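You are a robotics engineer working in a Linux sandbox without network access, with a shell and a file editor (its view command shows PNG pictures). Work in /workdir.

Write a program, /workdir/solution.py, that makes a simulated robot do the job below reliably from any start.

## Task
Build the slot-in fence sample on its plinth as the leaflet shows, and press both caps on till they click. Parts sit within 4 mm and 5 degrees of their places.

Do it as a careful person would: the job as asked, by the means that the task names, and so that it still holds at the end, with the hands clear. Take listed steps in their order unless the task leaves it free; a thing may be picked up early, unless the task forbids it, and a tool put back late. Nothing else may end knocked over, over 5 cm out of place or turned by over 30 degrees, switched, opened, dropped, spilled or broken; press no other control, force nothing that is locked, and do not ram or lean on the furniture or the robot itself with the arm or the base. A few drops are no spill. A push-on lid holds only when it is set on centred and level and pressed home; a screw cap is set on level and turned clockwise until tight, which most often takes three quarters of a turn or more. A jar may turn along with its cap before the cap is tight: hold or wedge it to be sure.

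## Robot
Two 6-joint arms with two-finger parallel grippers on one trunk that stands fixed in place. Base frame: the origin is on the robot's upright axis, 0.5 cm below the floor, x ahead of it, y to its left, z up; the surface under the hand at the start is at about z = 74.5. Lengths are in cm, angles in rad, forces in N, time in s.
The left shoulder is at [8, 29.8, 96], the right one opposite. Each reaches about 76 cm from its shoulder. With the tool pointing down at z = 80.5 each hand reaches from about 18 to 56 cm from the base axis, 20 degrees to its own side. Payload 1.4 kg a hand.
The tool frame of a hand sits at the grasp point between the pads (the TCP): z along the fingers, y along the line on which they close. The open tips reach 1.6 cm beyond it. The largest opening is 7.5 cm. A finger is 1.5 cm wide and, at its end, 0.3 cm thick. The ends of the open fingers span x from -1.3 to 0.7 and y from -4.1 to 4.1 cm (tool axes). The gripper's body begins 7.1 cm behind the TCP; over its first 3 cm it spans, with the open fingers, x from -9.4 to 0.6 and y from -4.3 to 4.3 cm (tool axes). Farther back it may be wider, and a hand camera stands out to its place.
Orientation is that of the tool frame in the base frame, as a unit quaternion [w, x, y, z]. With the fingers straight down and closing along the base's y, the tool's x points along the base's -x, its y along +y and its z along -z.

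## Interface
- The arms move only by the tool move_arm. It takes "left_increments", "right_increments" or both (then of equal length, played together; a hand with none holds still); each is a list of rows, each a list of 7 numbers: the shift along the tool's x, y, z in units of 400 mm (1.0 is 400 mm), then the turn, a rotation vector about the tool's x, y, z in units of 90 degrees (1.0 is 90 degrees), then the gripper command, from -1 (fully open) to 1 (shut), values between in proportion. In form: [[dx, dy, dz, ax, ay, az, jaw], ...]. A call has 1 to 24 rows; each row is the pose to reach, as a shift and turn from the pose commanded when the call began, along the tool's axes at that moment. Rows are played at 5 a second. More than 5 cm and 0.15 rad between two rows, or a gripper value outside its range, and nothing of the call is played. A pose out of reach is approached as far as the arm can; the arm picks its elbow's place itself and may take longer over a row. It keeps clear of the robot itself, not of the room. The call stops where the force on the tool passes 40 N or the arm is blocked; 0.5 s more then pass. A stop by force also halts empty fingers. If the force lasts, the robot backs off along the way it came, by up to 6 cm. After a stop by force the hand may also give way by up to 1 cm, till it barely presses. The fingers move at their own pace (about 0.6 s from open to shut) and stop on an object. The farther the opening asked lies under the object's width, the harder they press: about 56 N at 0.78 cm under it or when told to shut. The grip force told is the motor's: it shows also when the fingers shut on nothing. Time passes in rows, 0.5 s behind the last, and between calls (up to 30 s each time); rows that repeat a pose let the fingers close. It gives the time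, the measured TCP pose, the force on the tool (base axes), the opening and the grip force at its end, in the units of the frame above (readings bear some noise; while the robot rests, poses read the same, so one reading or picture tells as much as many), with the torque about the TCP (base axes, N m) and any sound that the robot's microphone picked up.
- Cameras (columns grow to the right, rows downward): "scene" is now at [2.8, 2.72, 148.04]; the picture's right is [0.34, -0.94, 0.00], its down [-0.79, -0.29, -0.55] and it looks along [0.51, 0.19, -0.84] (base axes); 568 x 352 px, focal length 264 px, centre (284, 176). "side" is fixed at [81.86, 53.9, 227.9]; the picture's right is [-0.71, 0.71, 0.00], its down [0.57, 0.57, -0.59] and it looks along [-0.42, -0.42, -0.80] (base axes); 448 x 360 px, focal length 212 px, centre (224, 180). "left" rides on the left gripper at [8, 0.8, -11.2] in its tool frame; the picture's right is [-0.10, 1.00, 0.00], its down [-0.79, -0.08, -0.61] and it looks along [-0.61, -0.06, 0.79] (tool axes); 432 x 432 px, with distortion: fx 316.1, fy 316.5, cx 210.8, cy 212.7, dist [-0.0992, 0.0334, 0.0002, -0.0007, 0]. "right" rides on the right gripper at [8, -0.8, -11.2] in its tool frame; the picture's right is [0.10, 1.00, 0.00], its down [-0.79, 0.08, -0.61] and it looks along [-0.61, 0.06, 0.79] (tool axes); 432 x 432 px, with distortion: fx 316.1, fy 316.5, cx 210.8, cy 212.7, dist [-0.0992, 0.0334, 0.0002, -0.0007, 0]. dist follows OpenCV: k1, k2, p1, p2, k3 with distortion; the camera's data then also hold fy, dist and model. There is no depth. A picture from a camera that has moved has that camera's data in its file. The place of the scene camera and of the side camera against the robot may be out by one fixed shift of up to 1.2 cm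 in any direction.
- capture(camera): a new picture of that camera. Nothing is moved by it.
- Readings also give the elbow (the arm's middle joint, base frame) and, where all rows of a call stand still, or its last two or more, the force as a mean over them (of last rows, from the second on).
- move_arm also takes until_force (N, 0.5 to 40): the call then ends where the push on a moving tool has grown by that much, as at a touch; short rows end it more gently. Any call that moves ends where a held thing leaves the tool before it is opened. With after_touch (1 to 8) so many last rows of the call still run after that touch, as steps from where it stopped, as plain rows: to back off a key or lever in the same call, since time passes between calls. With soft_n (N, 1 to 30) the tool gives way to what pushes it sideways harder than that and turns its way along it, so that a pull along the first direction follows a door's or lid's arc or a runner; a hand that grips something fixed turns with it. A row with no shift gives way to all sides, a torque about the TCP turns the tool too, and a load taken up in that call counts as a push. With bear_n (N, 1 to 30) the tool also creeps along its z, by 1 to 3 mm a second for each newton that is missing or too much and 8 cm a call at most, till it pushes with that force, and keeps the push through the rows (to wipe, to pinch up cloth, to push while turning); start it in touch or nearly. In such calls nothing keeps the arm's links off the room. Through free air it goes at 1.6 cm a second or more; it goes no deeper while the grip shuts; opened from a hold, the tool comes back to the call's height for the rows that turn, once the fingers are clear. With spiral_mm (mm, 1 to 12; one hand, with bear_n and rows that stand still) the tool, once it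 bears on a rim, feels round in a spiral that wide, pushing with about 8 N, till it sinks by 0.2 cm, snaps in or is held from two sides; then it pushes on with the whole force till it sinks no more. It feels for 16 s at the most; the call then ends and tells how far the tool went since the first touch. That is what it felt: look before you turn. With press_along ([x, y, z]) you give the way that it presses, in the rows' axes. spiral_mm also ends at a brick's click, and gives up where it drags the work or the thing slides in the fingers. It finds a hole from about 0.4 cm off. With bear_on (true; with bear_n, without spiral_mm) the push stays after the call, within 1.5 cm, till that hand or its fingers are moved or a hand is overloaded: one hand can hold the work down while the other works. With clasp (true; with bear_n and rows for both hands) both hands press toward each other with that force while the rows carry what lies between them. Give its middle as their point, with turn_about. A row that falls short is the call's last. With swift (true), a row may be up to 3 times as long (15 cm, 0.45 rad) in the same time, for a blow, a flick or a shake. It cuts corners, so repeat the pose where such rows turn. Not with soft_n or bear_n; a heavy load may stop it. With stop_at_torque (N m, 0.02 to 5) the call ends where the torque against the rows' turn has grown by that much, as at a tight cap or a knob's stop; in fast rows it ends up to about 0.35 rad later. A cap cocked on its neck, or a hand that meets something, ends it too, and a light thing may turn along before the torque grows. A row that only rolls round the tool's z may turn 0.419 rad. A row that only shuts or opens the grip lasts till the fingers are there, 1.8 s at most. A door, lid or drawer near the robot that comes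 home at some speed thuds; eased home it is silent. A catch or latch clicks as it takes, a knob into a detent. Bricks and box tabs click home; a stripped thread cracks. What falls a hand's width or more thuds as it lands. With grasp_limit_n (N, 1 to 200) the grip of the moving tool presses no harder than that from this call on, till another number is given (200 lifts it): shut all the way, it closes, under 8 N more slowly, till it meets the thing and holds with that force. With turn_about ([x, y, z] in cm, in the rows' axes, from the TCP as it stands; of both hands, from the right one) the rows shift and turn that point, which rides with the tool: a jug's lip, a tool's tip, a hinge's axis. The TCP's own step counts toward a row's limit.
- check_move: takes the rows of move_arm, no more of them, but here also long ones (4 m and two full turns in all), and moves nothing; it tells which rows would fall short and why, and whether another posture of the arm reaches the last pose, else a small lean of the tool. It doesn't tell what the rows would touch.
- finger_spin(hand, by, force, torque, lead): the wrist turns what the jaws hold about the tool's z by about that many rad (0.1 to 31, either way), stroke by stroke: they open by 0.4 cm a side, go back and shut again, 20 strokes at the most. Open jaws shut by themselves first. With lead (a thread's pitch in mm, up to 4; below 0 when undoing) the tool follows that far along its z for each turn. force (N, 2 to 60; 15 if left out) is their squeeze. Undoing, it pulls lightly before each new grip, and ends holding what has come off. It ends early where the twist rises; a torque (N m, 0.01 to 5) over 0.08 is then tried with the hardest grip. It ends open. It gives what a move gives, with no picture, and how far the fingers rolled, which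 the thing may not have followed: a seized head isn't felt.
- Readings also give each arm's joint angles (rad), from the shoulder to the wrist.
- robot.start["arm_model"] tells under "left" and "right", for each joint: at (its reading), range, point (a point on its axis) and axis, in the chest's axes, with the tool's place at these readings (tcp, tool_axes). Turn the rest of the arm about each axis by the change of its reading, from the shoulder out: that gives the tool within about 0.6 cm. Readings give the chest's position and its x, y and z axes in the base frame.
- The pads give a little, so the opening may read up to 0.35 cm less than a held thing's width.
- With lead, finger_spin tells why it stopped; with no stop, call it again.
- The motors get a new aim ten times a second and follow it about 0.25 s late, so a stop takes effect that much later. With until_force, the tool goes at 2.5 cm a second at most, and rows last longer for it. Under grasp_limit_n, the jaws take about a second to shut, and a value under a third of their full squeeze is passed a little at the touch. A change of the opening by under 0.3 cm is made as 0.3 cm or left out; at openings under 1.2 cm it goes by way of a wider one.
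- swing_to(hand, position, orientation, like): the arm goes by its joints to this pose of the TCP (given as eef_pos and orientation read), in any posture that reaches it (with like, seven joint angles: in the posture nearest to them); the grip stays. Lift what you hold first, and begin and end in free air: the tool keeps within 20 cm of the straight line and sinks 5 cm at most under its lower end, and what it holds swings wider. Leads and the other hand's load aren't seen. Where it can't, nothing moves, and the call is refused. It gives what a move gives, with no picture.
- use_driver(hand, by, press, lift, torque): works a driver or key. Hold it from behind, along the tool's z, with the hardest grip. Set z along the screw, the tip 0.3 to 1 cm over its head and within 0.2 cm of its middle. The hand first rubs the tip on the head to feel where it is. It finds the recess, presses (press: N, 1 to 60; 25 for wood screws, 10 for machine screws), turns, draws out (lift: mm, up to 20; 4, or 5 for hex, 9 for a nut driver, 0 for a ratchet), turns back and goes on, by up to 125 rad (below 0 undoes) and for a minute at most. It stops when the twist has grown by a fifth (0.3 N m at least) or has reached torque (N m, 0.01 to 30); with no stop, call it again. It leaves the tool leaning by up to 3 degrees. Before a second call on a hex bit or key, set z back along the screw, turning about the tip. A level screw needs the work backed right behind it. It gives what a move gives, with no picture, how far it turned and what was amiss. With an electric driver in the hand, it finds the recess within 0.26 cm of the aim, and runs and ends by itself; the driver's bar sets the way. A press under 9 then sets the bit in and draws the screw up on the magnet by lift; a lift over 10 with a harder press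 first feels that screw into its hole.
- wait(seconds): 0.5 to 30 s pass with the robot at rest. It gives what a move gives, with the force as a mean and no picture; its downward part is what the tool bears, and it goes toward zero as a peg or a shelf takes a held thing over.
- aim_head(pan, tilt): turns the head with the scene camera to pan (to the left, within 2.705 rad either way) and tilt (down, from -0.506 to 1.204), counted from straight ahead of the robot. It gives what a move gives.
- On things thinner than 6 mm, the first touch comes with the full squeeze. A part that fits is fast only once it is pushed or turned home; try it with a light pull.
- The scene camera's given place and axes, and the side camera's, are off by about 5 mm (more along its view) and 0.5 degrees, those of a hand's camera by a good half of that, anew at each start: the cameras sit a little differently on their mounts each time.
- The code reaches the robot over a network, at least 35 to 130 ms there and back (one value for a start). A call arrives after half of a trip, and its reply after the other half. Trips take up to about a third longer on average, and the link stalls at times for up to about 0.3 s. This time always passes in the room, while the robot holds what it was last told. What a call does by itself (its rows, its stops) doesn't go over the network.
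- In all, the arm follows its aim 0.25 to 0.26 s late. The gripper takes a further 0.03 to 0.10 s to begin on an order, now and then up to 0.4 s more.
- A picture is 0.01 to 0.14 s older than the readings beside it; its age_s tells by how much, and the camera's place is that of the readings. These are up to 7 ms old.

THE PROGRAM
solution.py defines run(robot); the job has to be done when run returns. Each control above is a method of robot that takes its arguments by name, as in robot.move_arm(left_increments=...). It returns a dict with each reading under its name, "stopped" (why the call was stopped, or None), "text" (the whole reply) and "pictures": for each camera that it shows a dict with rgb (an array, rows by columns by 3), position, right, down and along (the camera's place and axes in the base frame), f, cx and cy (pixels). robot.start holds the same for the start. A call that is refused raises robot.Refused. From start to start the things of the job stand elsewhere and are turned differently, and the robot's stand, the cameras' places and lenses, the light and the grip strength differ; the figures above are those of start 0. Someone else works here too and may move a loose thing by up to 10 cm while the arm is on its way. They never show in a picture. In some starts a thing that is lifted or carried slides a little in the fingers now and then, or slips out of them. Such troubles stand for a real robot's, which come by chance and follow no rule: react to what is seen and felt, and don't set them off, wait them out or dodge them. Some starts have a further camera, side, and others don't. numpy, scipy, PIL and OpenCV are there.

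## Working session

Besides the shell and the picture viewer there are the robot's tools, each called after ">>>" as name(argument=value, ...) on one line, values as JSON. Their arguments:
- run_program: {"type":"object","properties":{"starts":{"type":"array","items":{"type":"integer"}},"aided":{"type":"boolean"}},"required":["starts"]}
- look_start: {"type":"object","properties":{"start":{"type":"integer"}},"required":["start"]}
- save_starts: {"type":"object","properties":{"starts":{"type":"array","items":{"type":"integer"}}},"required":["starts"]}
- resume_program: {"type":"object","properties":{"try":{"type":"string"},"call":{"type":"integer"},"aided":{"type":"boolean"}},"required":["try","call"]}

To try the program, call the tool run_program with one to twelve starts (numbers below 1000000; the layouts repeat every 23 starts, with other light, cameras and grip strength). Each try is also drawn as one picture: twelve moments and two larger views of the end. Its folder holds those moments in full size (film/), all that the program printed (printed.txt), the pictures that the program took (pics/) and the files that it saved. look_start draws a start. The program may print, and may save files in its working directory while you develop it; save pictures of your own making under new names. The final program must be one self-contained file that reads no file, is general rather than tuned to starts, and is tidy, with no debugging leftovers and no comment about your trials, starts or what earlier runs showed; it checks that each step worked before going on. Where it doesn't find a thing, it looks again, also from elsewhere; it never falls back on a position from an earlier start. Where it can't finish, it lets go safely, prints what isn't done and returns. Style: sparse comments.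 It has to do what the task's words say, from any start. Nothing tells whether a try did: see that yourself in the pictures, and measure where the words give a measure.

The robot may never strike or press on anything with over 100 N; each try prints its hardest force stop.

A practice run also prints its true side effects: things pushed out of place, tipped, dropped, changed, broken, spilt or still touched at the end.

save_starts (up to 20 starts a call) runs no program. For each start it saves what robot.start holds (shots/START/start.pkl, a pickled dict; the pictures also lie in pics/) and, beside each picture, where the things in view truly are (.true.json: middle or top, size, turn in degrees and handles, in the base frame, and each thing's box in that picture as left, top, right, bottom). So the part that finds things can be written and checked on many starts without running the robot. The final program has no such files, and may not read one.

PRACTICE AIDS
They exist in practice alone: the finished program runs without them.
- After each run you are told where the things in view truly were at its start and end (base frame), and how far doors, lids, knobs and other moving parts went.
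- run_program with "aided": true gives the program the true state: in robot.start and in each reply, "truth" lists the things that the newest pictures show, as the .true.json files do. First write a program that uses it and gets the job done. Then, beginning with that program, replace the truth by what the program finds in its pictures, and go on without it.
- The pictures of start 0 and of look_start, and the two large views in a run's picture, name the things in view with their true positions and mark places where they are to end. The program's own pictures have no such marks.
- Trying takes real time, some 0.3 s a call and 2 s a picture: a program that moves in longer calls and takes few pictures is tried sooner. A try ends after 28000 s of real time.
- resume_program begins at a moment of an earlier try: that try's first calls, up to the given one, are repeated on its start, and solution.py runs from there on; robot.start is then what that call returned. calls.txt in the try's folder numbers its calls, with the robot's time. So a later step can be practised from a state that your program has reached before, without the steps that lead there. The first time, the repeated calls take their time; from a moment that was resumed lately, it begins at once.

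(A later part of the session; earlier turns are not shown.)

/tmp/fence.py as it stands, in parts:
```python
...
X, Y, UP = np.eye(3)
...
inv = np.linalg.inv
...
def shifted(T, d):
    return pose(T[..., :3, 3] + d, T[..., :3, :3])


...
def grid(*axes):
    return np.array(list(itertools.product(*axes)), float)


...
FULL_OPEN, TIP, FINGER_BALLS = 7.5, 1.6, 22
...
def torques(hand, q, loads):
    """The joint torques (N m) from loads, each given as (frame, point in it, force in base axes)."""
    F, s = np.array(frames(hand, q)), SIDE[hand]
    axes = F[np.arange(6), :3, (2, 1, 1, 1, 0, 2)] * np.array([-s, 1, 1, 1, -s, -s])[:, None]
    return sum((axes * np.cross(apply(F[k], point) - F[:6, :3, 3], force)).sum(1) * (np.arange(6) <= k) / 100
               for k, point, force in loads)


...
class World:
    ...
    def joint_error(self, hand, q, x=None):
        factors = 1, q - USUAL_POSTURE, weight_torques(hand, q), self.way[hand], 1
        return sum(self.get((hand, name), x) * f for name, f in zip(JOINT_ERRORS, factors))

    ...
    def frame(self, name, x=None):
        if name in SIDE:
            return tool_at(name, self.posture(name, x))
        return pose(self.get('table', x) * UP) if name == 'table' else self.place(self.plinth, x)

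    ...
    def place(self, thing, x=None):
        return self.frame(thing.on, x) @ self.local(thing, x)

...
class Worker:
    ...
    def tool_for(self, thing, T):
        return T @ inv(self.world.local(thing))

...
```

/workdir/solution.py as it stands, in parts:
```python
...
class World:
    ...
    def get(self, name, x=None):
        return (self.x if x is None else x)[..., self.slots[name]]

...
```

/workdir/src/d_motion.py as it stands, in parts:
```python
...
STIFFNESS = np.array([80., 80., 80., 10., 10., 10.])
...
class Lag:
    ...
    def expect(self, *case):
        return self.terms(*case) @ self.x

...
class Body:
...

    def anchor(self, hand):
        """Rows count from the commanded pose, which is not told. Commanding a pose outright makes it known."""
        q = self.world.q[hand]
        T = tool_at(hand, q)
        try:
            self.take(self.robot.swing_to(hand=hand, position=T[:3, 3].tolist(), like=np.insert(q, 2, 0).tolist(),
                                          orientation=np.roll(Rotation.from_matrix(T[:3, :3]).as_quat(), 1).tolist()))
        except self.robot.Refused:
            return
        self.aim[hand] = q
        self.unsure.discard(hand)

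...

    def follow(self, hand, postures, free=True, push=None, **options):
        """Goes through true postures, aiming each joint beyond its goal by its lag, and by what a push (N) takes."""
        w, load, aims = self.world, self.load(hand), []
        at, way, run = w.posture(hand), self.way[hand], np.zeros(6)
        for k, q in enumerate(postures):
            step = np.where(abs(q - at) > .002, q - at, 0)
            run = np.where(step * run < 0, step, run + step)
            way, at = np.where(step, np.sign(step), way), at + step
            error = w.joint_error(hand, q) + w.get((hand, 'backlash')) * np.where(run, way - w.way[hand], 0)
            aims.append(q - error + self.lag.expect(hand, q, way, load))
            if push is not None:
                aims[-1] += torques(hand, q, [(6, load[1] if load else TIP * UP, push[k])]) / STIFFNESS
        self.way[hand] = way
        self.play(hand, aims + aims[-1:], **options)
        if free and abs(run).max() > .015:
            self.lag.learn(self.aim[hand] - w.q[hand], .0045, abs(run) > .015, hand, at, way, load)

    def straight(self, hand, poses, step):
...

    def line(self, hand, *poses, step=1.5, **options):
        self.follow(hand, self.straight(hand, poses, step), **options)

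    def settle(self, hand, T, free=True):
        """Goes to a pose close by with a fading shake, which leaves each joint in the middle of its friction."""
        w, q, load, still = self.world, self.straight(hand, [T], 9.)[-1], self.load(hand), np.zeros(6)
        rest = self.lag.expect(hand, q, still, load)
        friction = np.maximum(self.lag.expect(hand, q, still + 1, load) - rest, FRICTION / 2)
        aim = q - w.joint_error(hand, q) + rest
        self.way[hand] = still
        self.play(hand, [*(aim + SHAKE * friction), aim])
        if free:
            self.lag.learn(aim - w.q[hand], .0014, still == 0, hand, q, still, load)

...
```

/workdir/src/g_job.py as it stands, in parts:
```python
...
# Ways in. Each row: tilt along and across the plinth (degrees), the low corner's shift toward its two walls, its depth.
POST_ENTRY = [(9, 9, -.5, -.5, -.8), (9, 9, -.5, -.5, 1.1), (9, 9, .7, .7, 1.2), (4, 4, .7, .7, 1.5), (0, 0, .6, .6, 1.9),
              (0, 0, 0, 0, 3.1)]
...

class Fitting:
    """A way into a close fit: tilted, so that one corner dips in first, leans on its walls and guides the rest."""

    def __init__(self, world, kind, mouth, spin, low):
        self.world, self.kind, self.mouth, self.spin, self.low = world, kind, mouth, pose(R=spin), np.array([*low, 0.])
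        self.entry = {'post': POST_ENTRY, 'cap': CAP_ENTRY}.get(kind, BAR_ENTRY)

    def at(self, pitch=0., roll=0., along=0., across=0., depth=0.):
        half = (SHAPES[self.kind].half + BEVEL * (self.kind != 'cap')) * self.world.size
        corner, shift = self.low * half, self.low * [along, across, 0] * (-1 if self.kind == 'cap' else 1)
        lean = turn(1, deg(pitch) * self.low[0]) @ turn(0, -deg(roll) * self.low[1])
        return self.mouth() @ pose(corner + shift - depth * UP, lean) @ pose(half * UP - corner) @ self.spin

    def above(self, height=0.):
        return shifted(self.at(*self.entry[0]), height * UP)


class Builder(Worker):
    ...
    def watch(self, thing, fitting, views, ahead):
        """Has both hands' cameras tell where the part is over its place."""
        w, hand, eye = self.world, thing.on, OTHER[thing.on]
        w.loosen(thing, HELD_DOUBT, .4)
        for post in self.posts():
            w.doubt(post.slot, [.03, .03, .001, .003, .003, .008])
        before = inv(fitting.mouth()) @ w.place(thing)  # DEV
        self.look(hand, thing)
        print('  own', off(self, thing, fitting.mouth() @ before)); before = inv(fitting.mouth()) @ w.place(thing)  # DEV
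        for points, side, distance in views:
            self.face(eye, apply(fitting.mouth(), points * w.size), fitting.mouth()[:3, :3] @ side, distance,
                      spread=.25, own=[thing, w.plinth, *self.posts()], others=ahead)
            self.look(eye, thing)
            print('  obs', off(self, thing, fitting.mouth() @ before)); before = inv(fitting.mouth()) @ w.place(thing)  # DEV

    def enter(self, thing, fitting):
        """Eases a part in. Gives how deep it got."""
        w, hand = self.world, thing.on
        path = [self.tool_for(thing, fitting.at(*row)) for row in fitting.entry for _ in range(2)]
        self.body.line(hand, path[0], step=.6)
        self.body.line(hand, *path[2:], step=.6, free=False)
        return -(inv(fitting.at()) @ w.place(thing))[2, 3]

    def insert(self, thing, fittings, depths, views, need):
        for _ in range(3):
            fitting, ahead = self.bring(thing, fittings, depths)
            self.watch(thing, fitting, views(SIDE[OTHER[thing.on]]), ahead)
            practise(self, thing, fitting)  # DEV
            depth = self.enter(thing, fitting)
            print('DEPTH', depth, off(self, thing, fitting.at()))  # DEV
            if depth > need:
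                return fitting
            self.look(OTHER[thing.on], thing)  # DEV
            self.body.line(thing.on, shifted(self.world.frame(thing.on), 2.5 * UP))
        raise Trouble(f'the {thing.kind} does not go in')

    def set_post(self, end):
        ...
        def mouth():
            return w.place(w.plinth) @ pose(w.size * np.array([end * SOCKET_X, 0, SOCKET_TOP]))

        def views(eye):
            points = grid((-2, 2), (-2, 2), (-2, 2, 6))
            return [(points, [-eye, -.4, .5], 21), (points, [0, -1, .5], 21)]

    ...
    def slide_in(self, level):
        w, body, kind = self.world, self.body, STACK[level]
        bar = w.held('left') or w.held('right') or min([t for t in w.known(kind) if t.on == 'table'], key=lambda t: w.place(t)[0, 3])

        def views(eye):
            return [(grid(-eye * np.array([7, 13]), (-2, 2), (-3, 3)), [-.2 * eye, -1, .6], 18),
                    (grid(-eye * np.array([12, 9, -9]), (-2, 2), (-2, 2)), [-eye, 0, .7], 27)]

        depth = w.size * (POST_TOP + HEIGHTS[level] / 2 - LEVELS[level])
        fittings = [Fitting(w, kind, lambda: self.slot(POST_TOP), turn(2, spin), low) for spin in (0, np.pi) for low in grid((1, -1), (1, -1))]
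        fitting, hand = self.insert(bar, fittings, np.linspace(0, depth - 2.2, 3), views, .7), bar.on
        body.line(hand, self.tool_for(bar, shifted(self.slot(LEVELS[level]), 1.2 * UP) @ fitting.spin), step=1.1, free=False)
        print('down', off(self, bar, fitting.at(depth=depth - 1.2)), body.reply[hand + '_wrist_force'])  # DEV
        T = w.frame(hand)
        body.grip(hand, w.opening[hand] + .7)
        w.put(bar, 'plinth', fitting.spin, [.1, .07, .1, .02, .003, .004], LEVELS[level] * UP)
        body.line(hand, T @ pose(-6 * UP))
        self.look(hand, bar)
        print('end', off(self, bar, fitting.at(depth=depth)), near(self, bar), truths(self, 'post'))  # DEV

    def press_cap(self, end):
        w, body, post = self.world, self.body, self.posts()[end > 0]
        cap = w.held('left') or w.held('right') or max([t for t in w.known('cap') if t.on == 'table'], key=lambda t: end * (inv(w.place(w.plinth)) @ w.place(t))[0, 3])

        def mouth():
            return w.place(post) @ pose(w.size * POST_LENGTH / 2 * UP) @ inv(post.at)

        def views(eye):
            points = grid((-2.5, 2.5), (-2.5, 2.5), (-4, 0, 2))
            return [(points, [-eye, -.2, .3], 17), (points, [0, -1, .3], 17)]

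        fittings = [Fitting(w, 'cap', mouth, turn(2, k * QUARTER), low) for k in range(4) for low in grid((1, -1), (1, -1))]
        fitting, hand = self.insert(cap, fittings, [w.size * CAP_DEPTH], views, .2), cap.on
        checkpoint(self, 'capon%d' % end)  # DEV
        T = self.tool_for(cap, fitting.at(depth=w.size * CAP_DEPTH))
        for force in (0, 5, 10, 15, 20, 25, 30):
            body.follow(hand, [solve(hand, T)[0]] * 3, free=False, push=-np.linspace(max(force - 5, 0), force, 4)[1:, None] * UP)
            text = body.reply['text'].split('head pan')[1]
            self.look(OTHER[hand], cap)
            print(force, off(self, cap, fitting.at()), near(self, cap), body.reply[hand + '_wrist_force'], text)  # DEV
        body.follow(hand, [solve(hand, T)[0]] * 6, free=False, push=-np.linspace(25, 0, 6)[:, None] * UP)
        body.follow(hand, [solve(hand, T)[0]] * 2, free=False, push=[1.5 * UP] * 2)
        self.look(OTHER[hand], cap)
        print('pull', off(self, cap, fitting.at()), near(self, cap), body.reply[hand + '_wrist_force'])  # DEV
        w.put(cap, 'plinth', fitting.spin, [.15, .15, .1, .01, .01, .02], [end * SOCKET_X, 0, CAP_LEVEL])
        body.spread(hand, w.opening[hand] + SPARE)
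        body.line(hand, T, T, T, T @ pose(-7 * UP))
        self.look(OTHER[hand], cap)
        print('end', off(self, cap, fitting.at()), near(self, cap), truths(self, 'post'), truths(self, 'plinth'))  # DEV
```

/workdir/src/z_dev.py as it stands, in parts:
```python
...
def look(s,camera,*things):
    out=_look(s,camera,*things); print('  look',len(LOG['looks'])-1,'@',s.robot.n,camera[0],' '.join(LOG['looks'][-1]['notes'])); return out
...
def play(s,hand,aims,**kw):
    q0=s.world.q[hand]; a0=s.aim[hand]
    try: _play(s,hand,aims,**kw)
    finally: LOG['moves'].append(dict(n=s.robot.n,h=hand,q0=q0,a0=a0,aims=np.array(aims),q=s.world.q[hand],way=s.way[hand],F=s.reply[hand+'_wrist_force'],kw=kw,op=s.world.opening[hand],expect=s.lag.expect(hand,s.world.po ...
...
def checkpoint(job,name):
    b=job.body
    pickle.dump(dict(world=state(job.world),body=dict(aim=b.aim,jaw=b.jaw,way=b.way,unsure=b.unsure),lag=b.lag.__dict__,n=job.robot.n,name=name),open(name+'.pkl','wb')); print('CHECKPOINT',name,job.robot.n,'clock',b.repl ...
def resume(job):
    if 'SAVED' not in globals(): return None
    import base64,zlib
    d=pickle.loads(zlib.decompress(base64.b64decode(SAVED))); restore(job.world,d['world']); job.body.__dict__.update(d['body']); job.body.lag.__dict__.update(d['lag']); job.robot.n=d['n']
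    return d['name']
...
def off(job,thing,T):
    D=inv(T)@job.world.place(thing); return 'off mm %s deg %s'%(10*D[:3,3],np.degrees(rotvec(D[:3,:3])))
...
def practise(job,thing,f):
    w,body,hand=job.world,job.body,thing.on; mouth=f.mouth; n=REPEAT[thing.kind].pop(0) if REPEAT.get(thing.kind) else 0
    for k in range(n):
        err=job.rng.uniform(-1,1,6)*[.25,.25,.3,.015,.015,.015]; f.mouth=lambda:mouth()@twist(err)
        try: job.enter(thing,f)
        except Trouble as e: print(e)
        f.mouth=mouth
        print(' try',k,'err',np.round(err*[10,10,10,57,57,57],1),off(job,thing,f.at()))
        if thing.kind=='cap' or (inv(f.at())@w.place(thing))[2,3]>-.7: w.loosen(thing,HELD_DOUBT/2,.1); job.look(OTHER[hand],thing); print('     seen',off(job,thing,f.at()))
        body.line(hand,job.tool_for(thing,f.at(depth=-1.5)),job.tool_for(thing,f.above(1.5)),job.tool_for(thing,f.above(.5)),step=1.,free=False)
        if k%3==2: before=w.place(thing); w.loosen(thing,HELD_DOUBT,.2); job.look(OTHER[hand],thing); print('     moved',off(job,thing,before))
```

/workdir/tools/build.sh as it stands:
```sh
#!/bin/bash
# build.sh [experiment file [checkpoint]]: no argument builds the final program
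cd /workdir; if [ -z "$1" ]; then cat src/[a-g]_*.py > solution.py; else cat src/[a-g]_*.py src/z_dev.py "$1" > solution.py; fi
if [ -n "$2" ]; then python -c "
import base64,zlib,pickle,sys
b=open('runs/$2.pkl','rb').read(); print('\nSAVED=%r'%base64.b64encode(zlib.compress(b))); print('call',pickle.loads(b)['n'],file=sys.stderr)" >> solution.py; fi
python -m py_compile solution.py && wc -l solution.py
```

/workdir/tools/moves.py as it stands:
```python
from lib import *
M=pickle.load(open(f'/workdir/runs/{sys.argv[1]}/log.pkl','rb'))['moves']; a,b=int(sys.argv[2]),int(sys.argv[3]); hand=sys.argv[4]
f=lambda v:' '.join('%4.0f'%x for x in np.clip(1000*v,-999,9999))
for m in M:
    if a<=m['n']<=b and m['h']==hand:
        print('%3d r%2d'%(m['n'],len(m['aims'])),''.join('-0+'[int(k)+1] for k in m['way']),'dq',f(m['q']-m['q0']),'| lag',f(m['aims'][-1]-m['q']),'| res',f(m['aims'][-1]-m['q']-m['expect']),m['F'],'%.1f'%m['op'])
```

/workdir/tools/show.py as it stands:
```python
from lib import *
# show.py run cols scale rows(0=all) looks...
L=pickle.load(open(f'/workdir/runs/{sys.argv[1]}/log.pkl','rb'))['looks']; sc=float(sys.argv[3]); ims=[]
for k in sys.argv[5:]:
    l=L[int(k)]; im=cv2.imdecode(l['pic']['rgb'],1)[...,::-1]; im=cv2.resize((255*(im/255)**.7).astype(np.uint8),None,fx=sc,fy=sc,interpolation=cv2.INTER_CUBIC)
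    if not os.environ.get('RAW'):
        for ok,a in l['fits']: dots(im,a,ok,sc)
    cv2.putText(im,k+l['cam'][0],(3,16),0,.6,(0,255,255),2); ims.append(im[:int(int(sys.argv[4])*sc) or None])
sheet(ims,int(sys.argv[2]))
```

```bash
cd /workdir/tools; export OMP_NUM_THREADS=1; sed -n '/fetch rail/,/bar0/p' ../runs/016_start0/printed.txt | grep -v try | cut -c1-230; python moves.py 016_start0 205 213 right;  python moves.py 016_start0 239 246 right; python moves.py 016_start0 283 290 left; python show.py 016_start0 3 1.4 0 23 24 25 26 46 47
```

```text
fetch rail [35.7  51.8  75.48] cost 1.67 left tip -0 [36.26 15.09 90.63]
  look 18 @ 143 l | rail n113 s8.2 0.99 z1 + n10 s4.9 1.00 z1
  look 19 @ 145 l | rail n118 s10.1 1.00 z1 + n12 s1.8 1.00 z0
  took rail left off [-0.04  0.24  0.17] opening 1.71 1.6677831405443142
  look 20 @ 152 r | plinth n118 s1.2 0.82 z3 | post n47 s0.5 1.00 z0 + n13 s0.3 0.77 z0 | rail n87 s5.6 0.77 z0 + n11 s7.7 0.91 z1
  look 21 @ 154 r | plinth n70 s1.1 0.98 z0 | post n42 s0.4 0.89 z1 + n11 s0.3 1.00 z0 | rail n86 s4.0 0.87 z0 + n13 s2.0 0.85 z0
  took rail right off [-0.03  0.04  0.07] opening 1.71 1.6677831405443142
low [-1.  1.  0.] grip right [ 0.17 -0.99 -0.   -2.29  1.04 -0.  ]
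  look 22 @ 162 r | post n43 s1.9 1.00 z2 | rail n71 s3.5 0.77 z3
  own off mm [ 0.32 -0.55  1.64] deg [-0.16 -0.85 -2.25]
  look 23 @ 164 l | post n52 s1.8 1.00 z2 + n87 s2.0 1.00 z0 | rail n71 s2.3 0.92 z9 + n18 s8.0 0.89 z1
  obs off mm [ 6.28 -0.05 -3.03] deg [0.13 0.31 0.5 ]
  look 24 @ 166 l | plinth n110 s1.7 0.95 z4 | post n65 s1.3 0.98 z9 + n84 s1.1 0.97 z1 | post n51 s0.5 0.91 z1 + n13 s0.3 0.88 z0 | rail n65 s2.4 0.71 z8 +! n36 s0.6 0.25 z0
  obs off mm [-0.08 -1.95 -0.21] deg [ 0.05 -0.01  1.37]
  look 25 @ 170 l | plinth n105 s0.3 0.94 z0 | post n65 s0.3 0.98 z0 + n81 s0.3 0.97 z0 | post n42 s0.2 0.95 z0 + n17 s0.3 0.67 z0 | rail n61 s2.4 0.84 z3 +! n38 s2.3 0.40 z6
     seen off mm [-1.44 -5.79  0.17] deg [-2.27 -0.88  0.23]
  look 26 @ 180 l | plinth n110 s0.2 0.97 z0 | post n65 s0.2 0.59 z0 + n85 s0.3 0.85 z0 | post n51 s0.3 0.90 z2 + n11 s0.3 1.00 z0 | rail n63 s3.8 0.74 z1 + n35 s3.7 1.00 z5
     moved off mm [-5.15  2.03  0.47] deg [-0.03  0.17 -0.09]
  look 27 @ 193 l | plinth n110 s0.2 0.95 z0 | post n65 s0.2 1.00 z0 + n85 s0.2 0.97 z0 | post n51 s0.2 0.98 z1 + n11 s0.2 1.00 z0 | rail n60 s3.8 0.75 z1 + n36 s3.4 0.90 z2
     moved off mm [-2.86 -0.72  1.15] deg [-0.24  0.25 -0.41]
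  look 28 @ 206 l | plinth n110 s0.2 0.95 z0 | post n65 s0.2 1.00 z0 + n85 s0.2 1.00 z0 | post n48 s0.2 0.92 z0 + n11 s0.2 1.00 z0 | rail n61 s3.8 0.80 z0 + n36 s3.4 0.95 z1
     moved off mm [0.2  0.36 0.42] deg [-0.1   0.22  0.  ]
DEPTH 1.4872105109983238 off mm [  1.09   0.57 -14.87] deg [-0.29 -0.67  0.29]
down off mm [ 1.27  0.03 49.11] deg [-5.52 -6.58 -0.13] [-8.2, -9.6, 4.1]
  look 29 @ 213 r | plinth n121 s4.6 0.92 z2 | post n55 s0.8 0.85 z0 +! n23 s0.8 0.00 z0 | rail n81 s2.1 0.91 z0
end off mm [-0.44 -0.48  0.4 ] deg [-0.06 -0.01  0.01] true [53.2, 24.2, 81.0] y104.0 t0 [([50.6, 34.6, 88.4], -76.0, 0, [77.2, 99.6]), ([55.8, 13.6, 88.4], -76.0, 0, [77.2, 99.6])]
CHECKPOINT bar0 213 clock 500.1 real 440
205 r13 -++--+ dq   -4 -108 -396  926  -14  187 | lag   -5   13    1  -19   -4    9 | res   -1    5   -1   12    3   -0 [0.5, 0.4, 1.1] 1.7
207 r 3 -++-++ dq   -2    5   19  -15    6    5 | lag   -3   10    1  -24    6    9 | res    1    1   -1    7   -3   -1 [-0.9, -0.3, 0.4] 1.7
209 r33 +++-+- dq   11  113  372 -927   19 -182 | lag    4   13    4  -32   12   -7 | res   -1    5    2    1    4   -7 [1.9, 2.5, -0.1] 1.7
210 r17 ++--+- dq    3  414 -147 -391   12   28 | lag   -0   37  -15   70    1  -36 | res   -4   29   -0  103   -7  -35 [-8.2, -9.6, 4.1] 1.7
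211 r 2 ++--+- dq    0    5    0   57    0  -26 | lag   -0   32  -15   13    1  -10 | res   -4   24   -0   46   -7   -9 [-1.5, -2.9, 2.5] 2.4
212 r 6 +-+-++ dq   60 -115  333 -275   56   19 | lag    4  -19    2  -19   11    3 | res   -0    2   -5   -7    3   -2 [1.8, 2.7, -3.5] 2.4
240 r 3 ++--+- dq    7   14   -6  -13    7  -13 | lag    7   16  -15  -26    9   -6 | res    3    5   -1    1    3   -2 [-3.0, -3.8, 0.6] 2.9
242 r33 -+-+-+ dq   24 -147   88  463  108  344 | lag   -4   14  -14   -1   -7   10 | res    0    2   -0    7    1    3 [-1.1, -3.4, 0.2] 2.9
243 r15 -+---+ dq    2  361 -107 -288   -4    6 | lag   -8   17  -13    8   -7    4 | res   -4    5   -0   36    1   -2 [-8.5, -10.4, 3.9] 2.9
244 r 2 -+---+ dq    0   -1    0    3    0    0 | lag   -8   18  -13    5   -7    4 | res   -4    6   -0   33    1   -2 [-2.4, -2.8, 0.6] 3.6
245 r 5 +-+-+- dq   66 -142  361 -227   65    0 | lag    4  -22   11  -12    8   -9 | res    0   -1    4    2    0   -4 [2.0, 1.1, -1.7] 3.6
283 r31 -+-+++ dq  -95 1017 -999  611 1051 3157 | lag   -3   24  -20   18   10    9 | res    1    7   -6    8    1    2 [-2.0, -1.5, -0.2] 7.5
285 r 5 -++-+- dq  -47   89  206 -289    2  -59 | lag   -0   20    1  -10    5   -9 | res    4    1   -6   -3   -4   -2 [0.7, 0.6, 0.8] 3.5
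287 r 5 -++--- dq  -12   77   14  -95   -4  -13 | lag   -4   15   11  -16   -9  -11 | res   -1   -4    5   -8   -0   -3 [0.4, -0.4, 1.1] 3.5
288 r 2 -++--- dq    0    0    0   -7    0   -5 | lag   -4   15   11   -9   -9   -6 | res   -1   -4    4    1   -0    2 [0.7, 0.7, 1.8] 1.7
289 r 4 ---+-- dq    3  -65  -56  105    2   -1 | lag   -6  -16  -16   19  -10   -7 | res   -3    5    1    8   -2    1 [-0.2, -0.6, -0.5] 0.0
```

View /workdir/v/a.png

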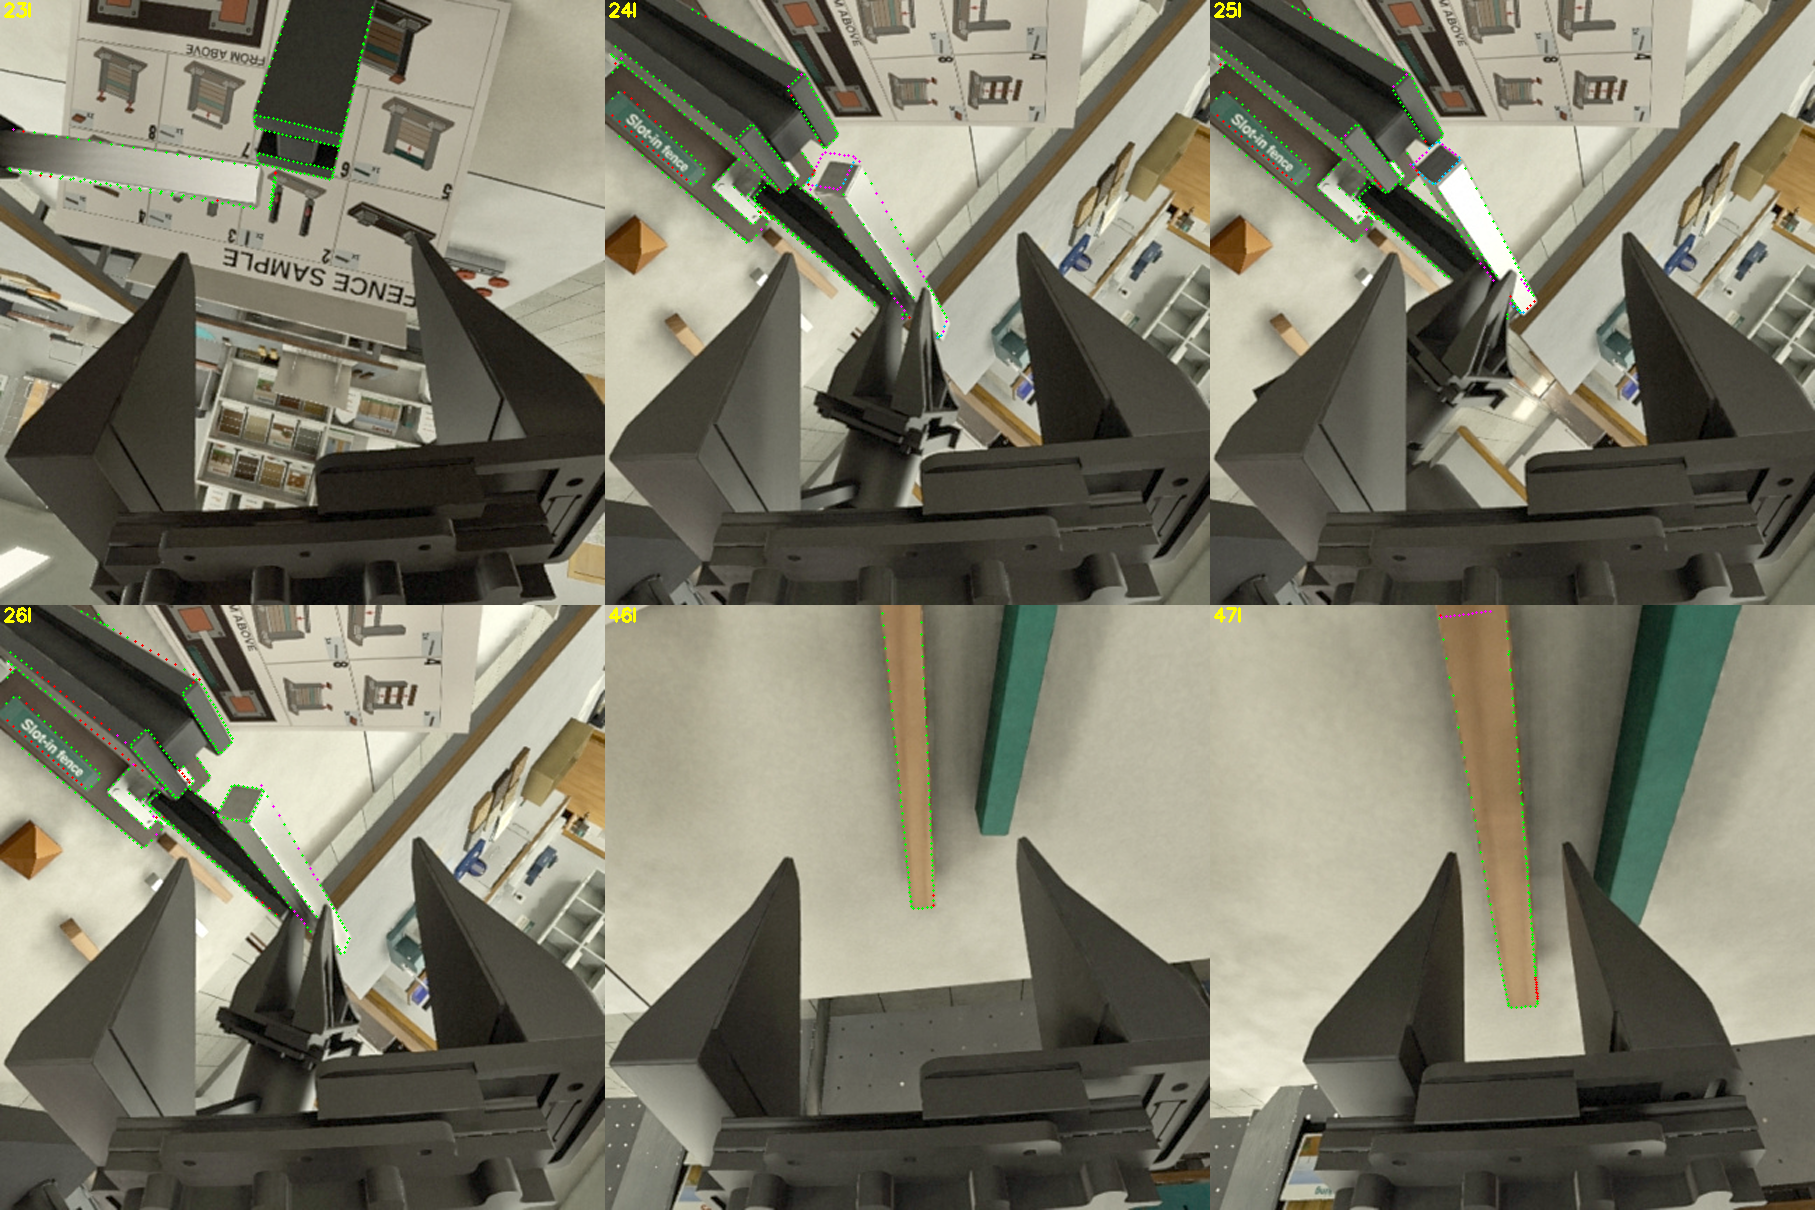

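```bash
cd /workdir && cat > tools/snap.py <<'EOF'
def run(robot):
    for c in ('scene','side','left','right'):
        try: r=robot.capture(camera=c)
        except robot.Refused: continue
        if c=='scene': print([(t['name'],t['centre'],t['tilt']) for t in r.get('truth',[])])
    print(r['left_joint angles'],r['right_joint angles'])
EOF
cp tools/snap.py solution.py; cat tools/mont.py tools/crop.py
```

```text
import sys,cv2,numpy as np
# usage: mont.py out cols scale files...
out,cols,sc=sys.argv[1],int(sys.argv[2]),float(sys.argv[3])
ims=[]
for f in sys.argv[4:]:
    im=cv2.imread(f); im=cv2.resize(im,None,fx=sc,fy=sc,interpolation=cv2.INTER_CUBIC if sc>1 else cv2.INTER_AREA)
    cv2.putText(im,'/'.join(f.split('/')[-3:]).replace('pics/','')[-28:],(3,12),cv2.FONT_HERSHEY_SIMPLEX,.42,(0,255,255),1)
    ims.append(im)
h=max(i.shape[0] for i in ims);w=max(i.shape[1] for i in ims)
rows=(len(ims)+cols-1)//cols
M=np.zeros((rows*h,cols*w,3),np.uint8)
for k,i in enumerate(ims): M[k//cols*h:k//cols*h+i.shape[0],k%cols*w:k%cols*w+i.shape[1]]=i
cv2.imwrite(out,M)
import sys,cv2,numpy as np
# crop.py out gamma scale file:x0,y0,x1,y1 ...
out,g,sc=sys.argv[1],float(sys.argv[2]),float(sys.argv[3]); ims=[]
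for a in sys.argv[4:]:
    f,b=a.split(':'); x0,y0,x1,y1=map(int,b.split(','))
    im=cv2.imread(f)[y0:y1,x0:x1]
    im=(255*(im/255.)**g).astype(np.uint8)
    ims.append(cv2.resize(im,None,fx=sc,fy=sc,interpolation=cv2.INTER_CUBIC))
h=max(i.shape[0] for i in ims)
cv2.imwrite(out,cv2.hconcat([cv2.copyMakeBorder(i,0,h-i.shape[0],0,4,cv2.BORDER_CONSTANT) for i in ims]))
```

>>> resume_program(try="016_start0", call=210, aided=true)

```text
start 0: the program crashed; ended at 497 s after 4 calls; force stops 0; side effects: slot rail0 is still touched; picture: runs/017_start0/film.png
truly, at the start (base frame, cm): fence plinth middle [53.3, 24.2, 77.2], turned -76.0 degrees; grooved post middle [53.1, 55.9, 85.7], turned -74.0 degrees; grooved post middle [61.6, -1.1, 85.7], turned -93.0 degrees; fence rail middle [35.7, 51.8, 75.4], turned -75.0 degrees; larch slat middle [38.4, -7.5, 76.0], turned -94.0 degrees; larch slat middle [21.1, 42.3, 76.0], turned -49.0 degrees; larch slat middle [57.0, -5.5, 76.0], turned -76.0 degrees; teal slat middle [41.3, 51.5, 76.0], turned -85.0 degrees; larch slat middle [45.7, 58.6, 76.0], turned -79.0 degrees; fence rail middle [51.9, -10.5, 75.4], turned -83.0 degrees; pyramid cap middle [36.6, 24.5, 75.6], turned -101.0 degrees; pyramid cap middle [41.7, 14.3, 75.6], turned -83.0 degrees; fence sample leaflet middle [70.4, 33.5, 86.8], turned -73.0 degrees
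truly, at the end (base frame, cm): fence plinth middle [53.2, 24.1, 77.2], turned -76.0 degrees; grooved post middle [50.5, 35.0, 88.4], turned -75.0 degrees; grooved post middle [55.9, 13.2, 88.4], turned -76.0 degrees; fence rail middle [53.3, 24.7, 88.5], turned 106.0 degrees; larch slat middle [38.4, -7.5, 76.0], turned -94.0 degrees; larch slat middle [21.1, 42.3, 76.0], turned -49.0 degrees; larch slat middle [57.0, -5.5, 76.0], turned -76.0 degrees; teal slat middle [41.3, 51.5, 76.0], turned -85.0 degrees; larch slat middle [45.7, 58.6, 76.0], turned -79.0 degrees; fence rail middle [51.9, -10.5, 75.4], turned -83.0 degrees; pyramid cap middle [36.6, 24.5, 75.6], turned -101.0 degrees; pyramid cap middle [41.7, 14.3, 75.6], turned -83.0 degrees; fence sample leaflet middle [70.4, 33.5, 86.8], turned -73.0 degrees
[('fence plinth', [53.2, 24.1, 77.2], 0), ('grooved post', [50.4, 35.0, 88.4], 2), ('grooved post', [55.9, 13.2, 88.4], 2), ('fence rail', [53.3, 24.7, 88.5], 10), ('larch slat', [38.4, -7.5, 76.0], 0), ('larch slat', [21.1, 42.3, 76.0], 0), ('larch slat', [57.0, -5.5, 76.0], 0), ('teal slat', [41.3, 51.5, 76.0], 0), ('larch slat', [45.7, 58.6, 76.0], 0), ('fence rail', [51.9, -10.5, 75.4], 0), ('pyramid cap', [36.6, 24.5, 75.6], 0), ('pyramid cap', [41.7, 14.3, 75.6], 0), ('fence sample leaflet', [70.4, 33.5, 86.8], 0)]
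Traceback (most recent call last):
  File "solution.py", line 6, in run
    print(r['left_joint angles'],r['right_joint angles'])
          ~^^^^^^^^^^^^^^^^^^^^^
KeyError: 'left_joint angles'
```

```bash
cd /workdir && ls runs/017_start0/pics | tail -5
```

```text
255_side.png
256_left.json
256_left.png
257_right.json
257_right.png
```

```bash
cd /workdir && python tools/crop.py v/a.png .7 2 runs/017_start0/pics/254_scene.png:170,40,450,300 runs/017_start0/pics/256_left.png:0,0,300,300 runs/017_start0/pics/257_right.png:60,0,400,350
```

```text
(no output)
```

View /workdir/v/a.png

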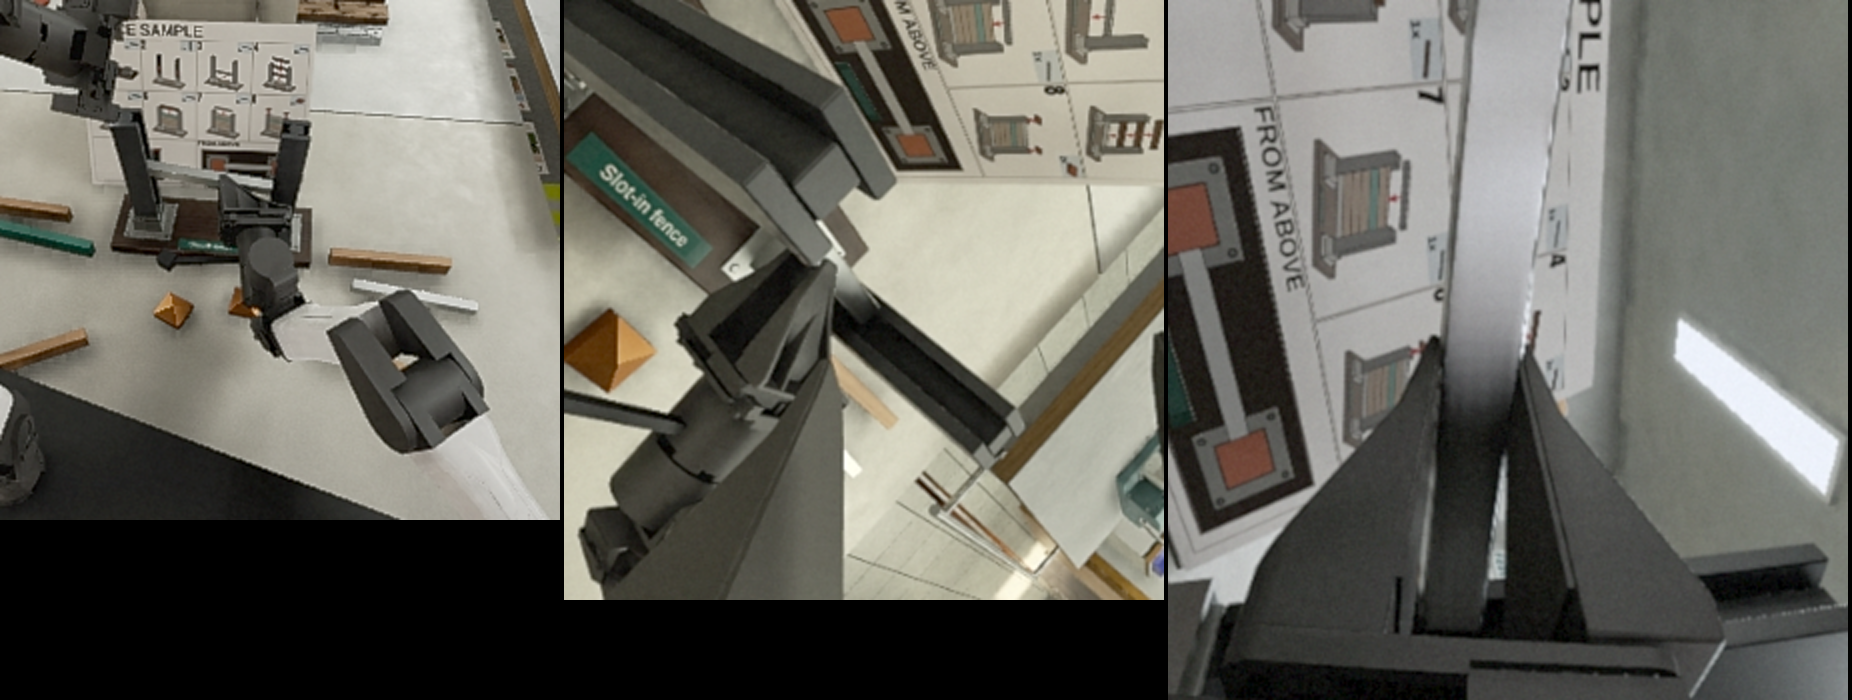

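```bash
cd /workdir && cat > tools/snap.py <<'EOF'
def run(robot):
    for c in ('scene','left','right'):
        r=robot.capture(camera=c)
        if c=='scene': print([(t['name'],t['centre'],t['yaw'],t['tilt']) for t in r.get('truth',[]) if t['centre'][2]>77])
EOF
cp tools/snap.py solution.py
```

```text
(no output)
```

>>> resume_program(try="016_start0", call=209, aided=true)

```text
start 0: the program ran to its end; ended at 493 s after 3 calls; force stops 0; side effects: slot rail0 is still touched; picture: runs/018_start0/film.png
truly, at the start (base frame, cm): fence plinth middle [53.3, 24.2, 77.2], turned -76.0 degrees; grooved post middle [53.1, 55.9, 85.7], turned -74.0 degrees; grooved post middle [61.6, -1.1, 85.7], turned -93.0 degrees; fence rail middle [35.7, 51.8, 75.4], turned -75.0 degrees; larch slat middle [38.4, -7.5, 76.0], turned -94.0 degrees; larch slat middle [21.1, 42.3, 76.0], turned -49.0 degrees; larch slat middle [57.0, -5.5, 76.0], turned -76.0 degrees; teal slat middle [41.3, 51.5, 76.0], turned -85.0 degrees; larch slat middle [45.7, 58.6, 76.0], turned -79.0 degrees; fence rail middle [51.9, -10.5, 75.4], turned -83.0 degrees; pyramid cap middle [36.6, 24.5, 75.6], turned -101.0 degrees; pyramid cap middle [41.7, 14.3, 75.6], turned -83.0 degrees; fence sample leaflet middle [70.4, 33.5, 86.8], turned -73.0 degrees
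truly, at the end (base frame, cm): fence plinth middle [53.2, 24.1, 77.2], turned -76.0 degrees; grooved post middle [50.5, 34.7, 88.4], turned -76.0 degrees; grooved post middle [64.5, 15.6, 79.9], turned -76.0 degrees; fence rail middle [53.8, 24.6, 99.9], turned 108.0 degrees; larch slat middle [38.4, -7.5, 76.0], turned -94.0 degrees; larch slat middle [21.1, 42.3, 76.0], turned -49.0 degrees; larch slat middle [57.0, -5.5, 76.0], turned -76.0 degrees; teal slat middle [41.3, 51.5, 76.0], turned -85.0 degrees; larch slat middle [45.7, 58.6, 76.0], turned -79.0 degrees; fence rail middle [51.9, -10.5, 75.4], turned -83.0 degrees; pyramid cap middle [36.6, 24.5, 75.6], turned -101.0 degrees; pyramid cap middle [41.7, 14.3, 75.6], turned -83.0 degrees; fence sample leaflet middle [76.8, 35.1, 86.8], turned -61.0 degrees
[('fence plinth', [53.2, 24.1, 77.2], -76.0, 0), ('grooved post', [50.5, 34.7, 88.4], -76.0, 0), ('grooved post', [64.5, 15.6, 79.9], -76.0, 108), ('fence rail', [53.8, 24.6, 99.9], 108.0, 4), ('fence sample leaflet', [76.8, 35.1, 86.8], -61.0, 0)]
```

```bash
cd /workdir && P=runs/018_start0/pics; python tools/crop.py v/a.png .7 3 $(ls $P/*scene.png | tail -1):200,70,380,220 $(ls $P/*left.png | tail -1):80,40,300,280 $(ls $P/*right.png | tail -1):140,100,300,350
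```

```text
(no output)
```

View /workdir/v/a.png

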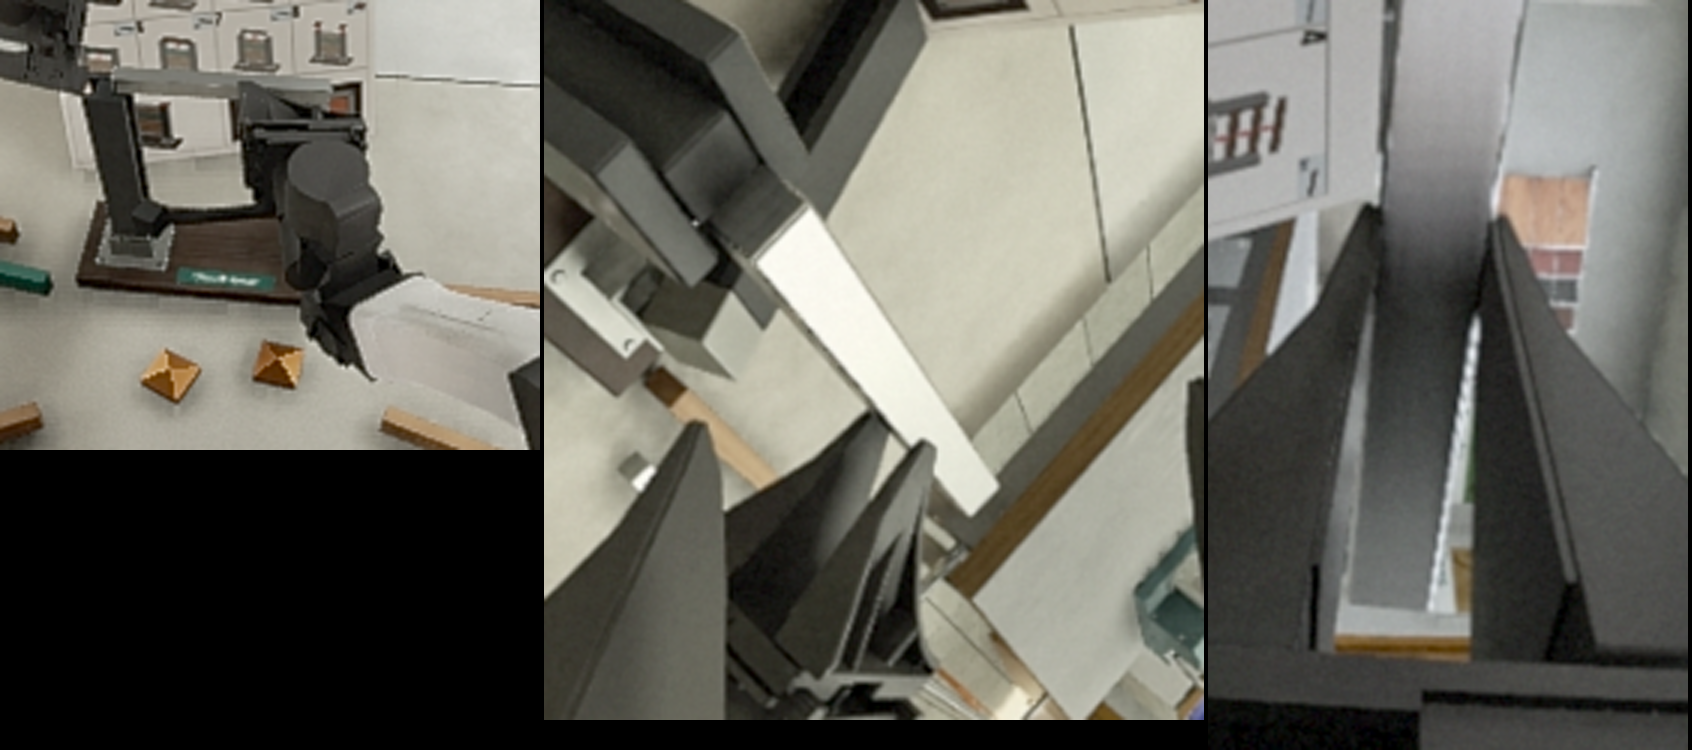

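```bash
cd /workdir && python - <<'EOF'
s=open('src/d_motion.py').read()
s=s.replace("def follow(self, hand, postures, free=True, push=None, **options):","def follow(self, hand, postures, push=None):")
s=s.replace('''"""Goes through true postures, aiming each joint beyond its goal by its lag, and by what a push (N) takes."""''','''"""Goes through true postures, aiming each joint beyond its goal by its lag. `push`: N downward, when in touch."""''')
s=s.replace("        for k, q in enumerate(postures):\n            step","        for q, force in zip(postures, np.zeros(len(postures)) + (0. if push is None else push)):\n            step")
s=s.replace('''            aims.append(q - error + self.lag.expect(hand, q, way, load))
            if push is not None:
                aims[-1] += torques(hand, q, [(6, load[1] if load else TIP * UP, push[k])]) / STIFFNESS
''','''            aims.append(q - error + self.lag.expect(hand, q, way, load) + self.strain(hand, q, force))
''')
s=s.replace("        self.play(hand, aims + aims[-1:], **options)\n        if free and abs","        self.play(hand, aims + aims[-1:])\n        if push is None and abs")
s=s.replace('''    def anchor(self''','''    def strain(self, hand, q, push):
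        """How far the joints give when the held part, or else the fingertips, push down with this force."""
        load = self.load(hand)
        return torques(hand, q, [(6, load[1] if load else TIP * UP, -push * UP)]) / STIFFNESS if push else 0.

    def anchor(self''')
s=s.replace("def line(self, hand, *poses, step=1.5, **options):\n        self.follow(hand, self.straight(hand, poses, step), **options)","def line(self, hand, *poses, step=1.5, push=None):\n        self.follow(hand, self.straight(hand, poses, step), push)")
s=s.replace("def settle(self, hand, T, free=True):","def settle(self, hand, T, push=None):").replace("aim = q - w.joint_error(hand, q) + rest\n","aim = q - w.joint_error(hand, q) + rest + self.strain(hand, q, push)\n").replace("        if free:\n","        if push is None:\n")
open('src/d_motion.py','w').write(s)

s=open('src/g_job.py').read()
a=s.index("POST_ENTRY ="); b=s.index("class Fitting")
s=s[:a]+'''POST_ENTRY = [(9, 9, -.5, -.5, -.8), (9, 9, -.5, -.5, .7), (9, 9, .6, .6, .9), (4, 4, .6, .6, 1.1), (0, 0, .5, .5, 1.3),
              (0, 0, 0, 0, 2.6)]
BAR_ENTRY = [(5, 22, -.25, -.7, -.8), (5, 22, -.25, -.7, .8), (5, 22, .25, -.7, .8), (0, 22, .25, -.7, .8),
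             (0, 22, 0, .45, .8), (0, 14, 0, .55, .8), (0, 0, 0, .55, 1.), (0, 0, 0, 0, 1.4)]
CAP_ENTRY = [(9, 9, -.5, -.5, -.7), (9, 9, -.5, -.5, .6), (9, 9, .5, .5, .7), (4, 4, .5, .5, .7), (0, 0, .5, .5, .7),
             (0, 0, 0, 0, .7)]
GENTLY = .8


'''+s[b:]
s=s.replace("self.body.line(hand, *path[2:], step=.6, free=False)","self.body.line(hand, *path[2:], step=.6, push=GENTLY)")
s=s.replace('''        self.look(hand, thing)
        print('  own', off(self, thing, fitting.mouth() @ before)); before = inv(fitting.mouth()) @ w.place(thing)  # DEV
''','')
s=s.replace("            self.body.line(thing.on, shifted(self.world.frame(thing.on), 2.5 * UP))\n","            self.withdraw(thing, fitting, depth)\n")
s=s.replace('''    def insert(self''','''    def withdraw(self, thing, fitting, depth):
        """Lifts a part off in short steps with a shake, so that no post is drawn along."""
        for depth in np.linspace(depth, -1.3, 2 + int((depth + 1.3) / 1.2))[1:]:
            self.body.settle(thing.on, self.tool_for(thing, fitting.at(depth=depth)), push=0.)

    def insert(self''')
s=s.replace("step=1.1, free=False)","step=1.1, push=GENTLY / 2)")
s=s.replace("return [(points, [-eye, -.4, .5], 21), (points, [0, -1, .5], 21)]","return [(points, [-.7 * eye, -.7, .6], 21)]")
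s=s.replace('''            return [(grid(-eye * np.array([7, 13]), (-2, 2), (-3, 3)), [-.2 * eye, -1, .6], 18),
                    (grid(''','''            return [(grid(''')
s=s.replace("free=False, push=-np.linspace(max(force - 5, 0), force, 4)[1:, None] * UP)","push=np.linspace(max(force - 5, 0), force, 4)[1:])").replace("free=False, push=-np.linspace(25, 0, 6)[:, None] * UP)","push=np.linspace(25, 0, 6))").replace("free=False, push=[1.5 * UP] * 2)","push=-1.5)")
open('src/g_job.py','w').write(s)
s=open('src/z_dev.py').read()
s=s.replace("        body.line(hand,job.tool_for(thing,f.at(depth=-1.5)),job.tool_for(thing,f.above(1.5)),job.tool_for(thing,f.above(.5)),step=1.,free=False)","        job.withdraw(thing,f,-(inv(f.at())@w.place(thing))[2,3]); body.line(hand,job.tool_for(thing,f.above(1.5)),job.tool_for(thing,f.above(.5)),step=1.)")
open('src/z_dev.py','w').write(s)
EOF
grep -n "free=" src/*.py | grep -v "^src/x"
cat > src/x6.py <<'EOF'
REPEAT={'cap':[6,6]}
def experiment(job):
    w,body=job.world,job.body
    resume(job)
    for sx in (-1,1):
        job.press_cap(sx); checkpoint(job,'cap%d'%sx)
EOF
tools/build.sh src/x6.py 013_start0/post1
```

```text
1346 solution.pycall 85
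```

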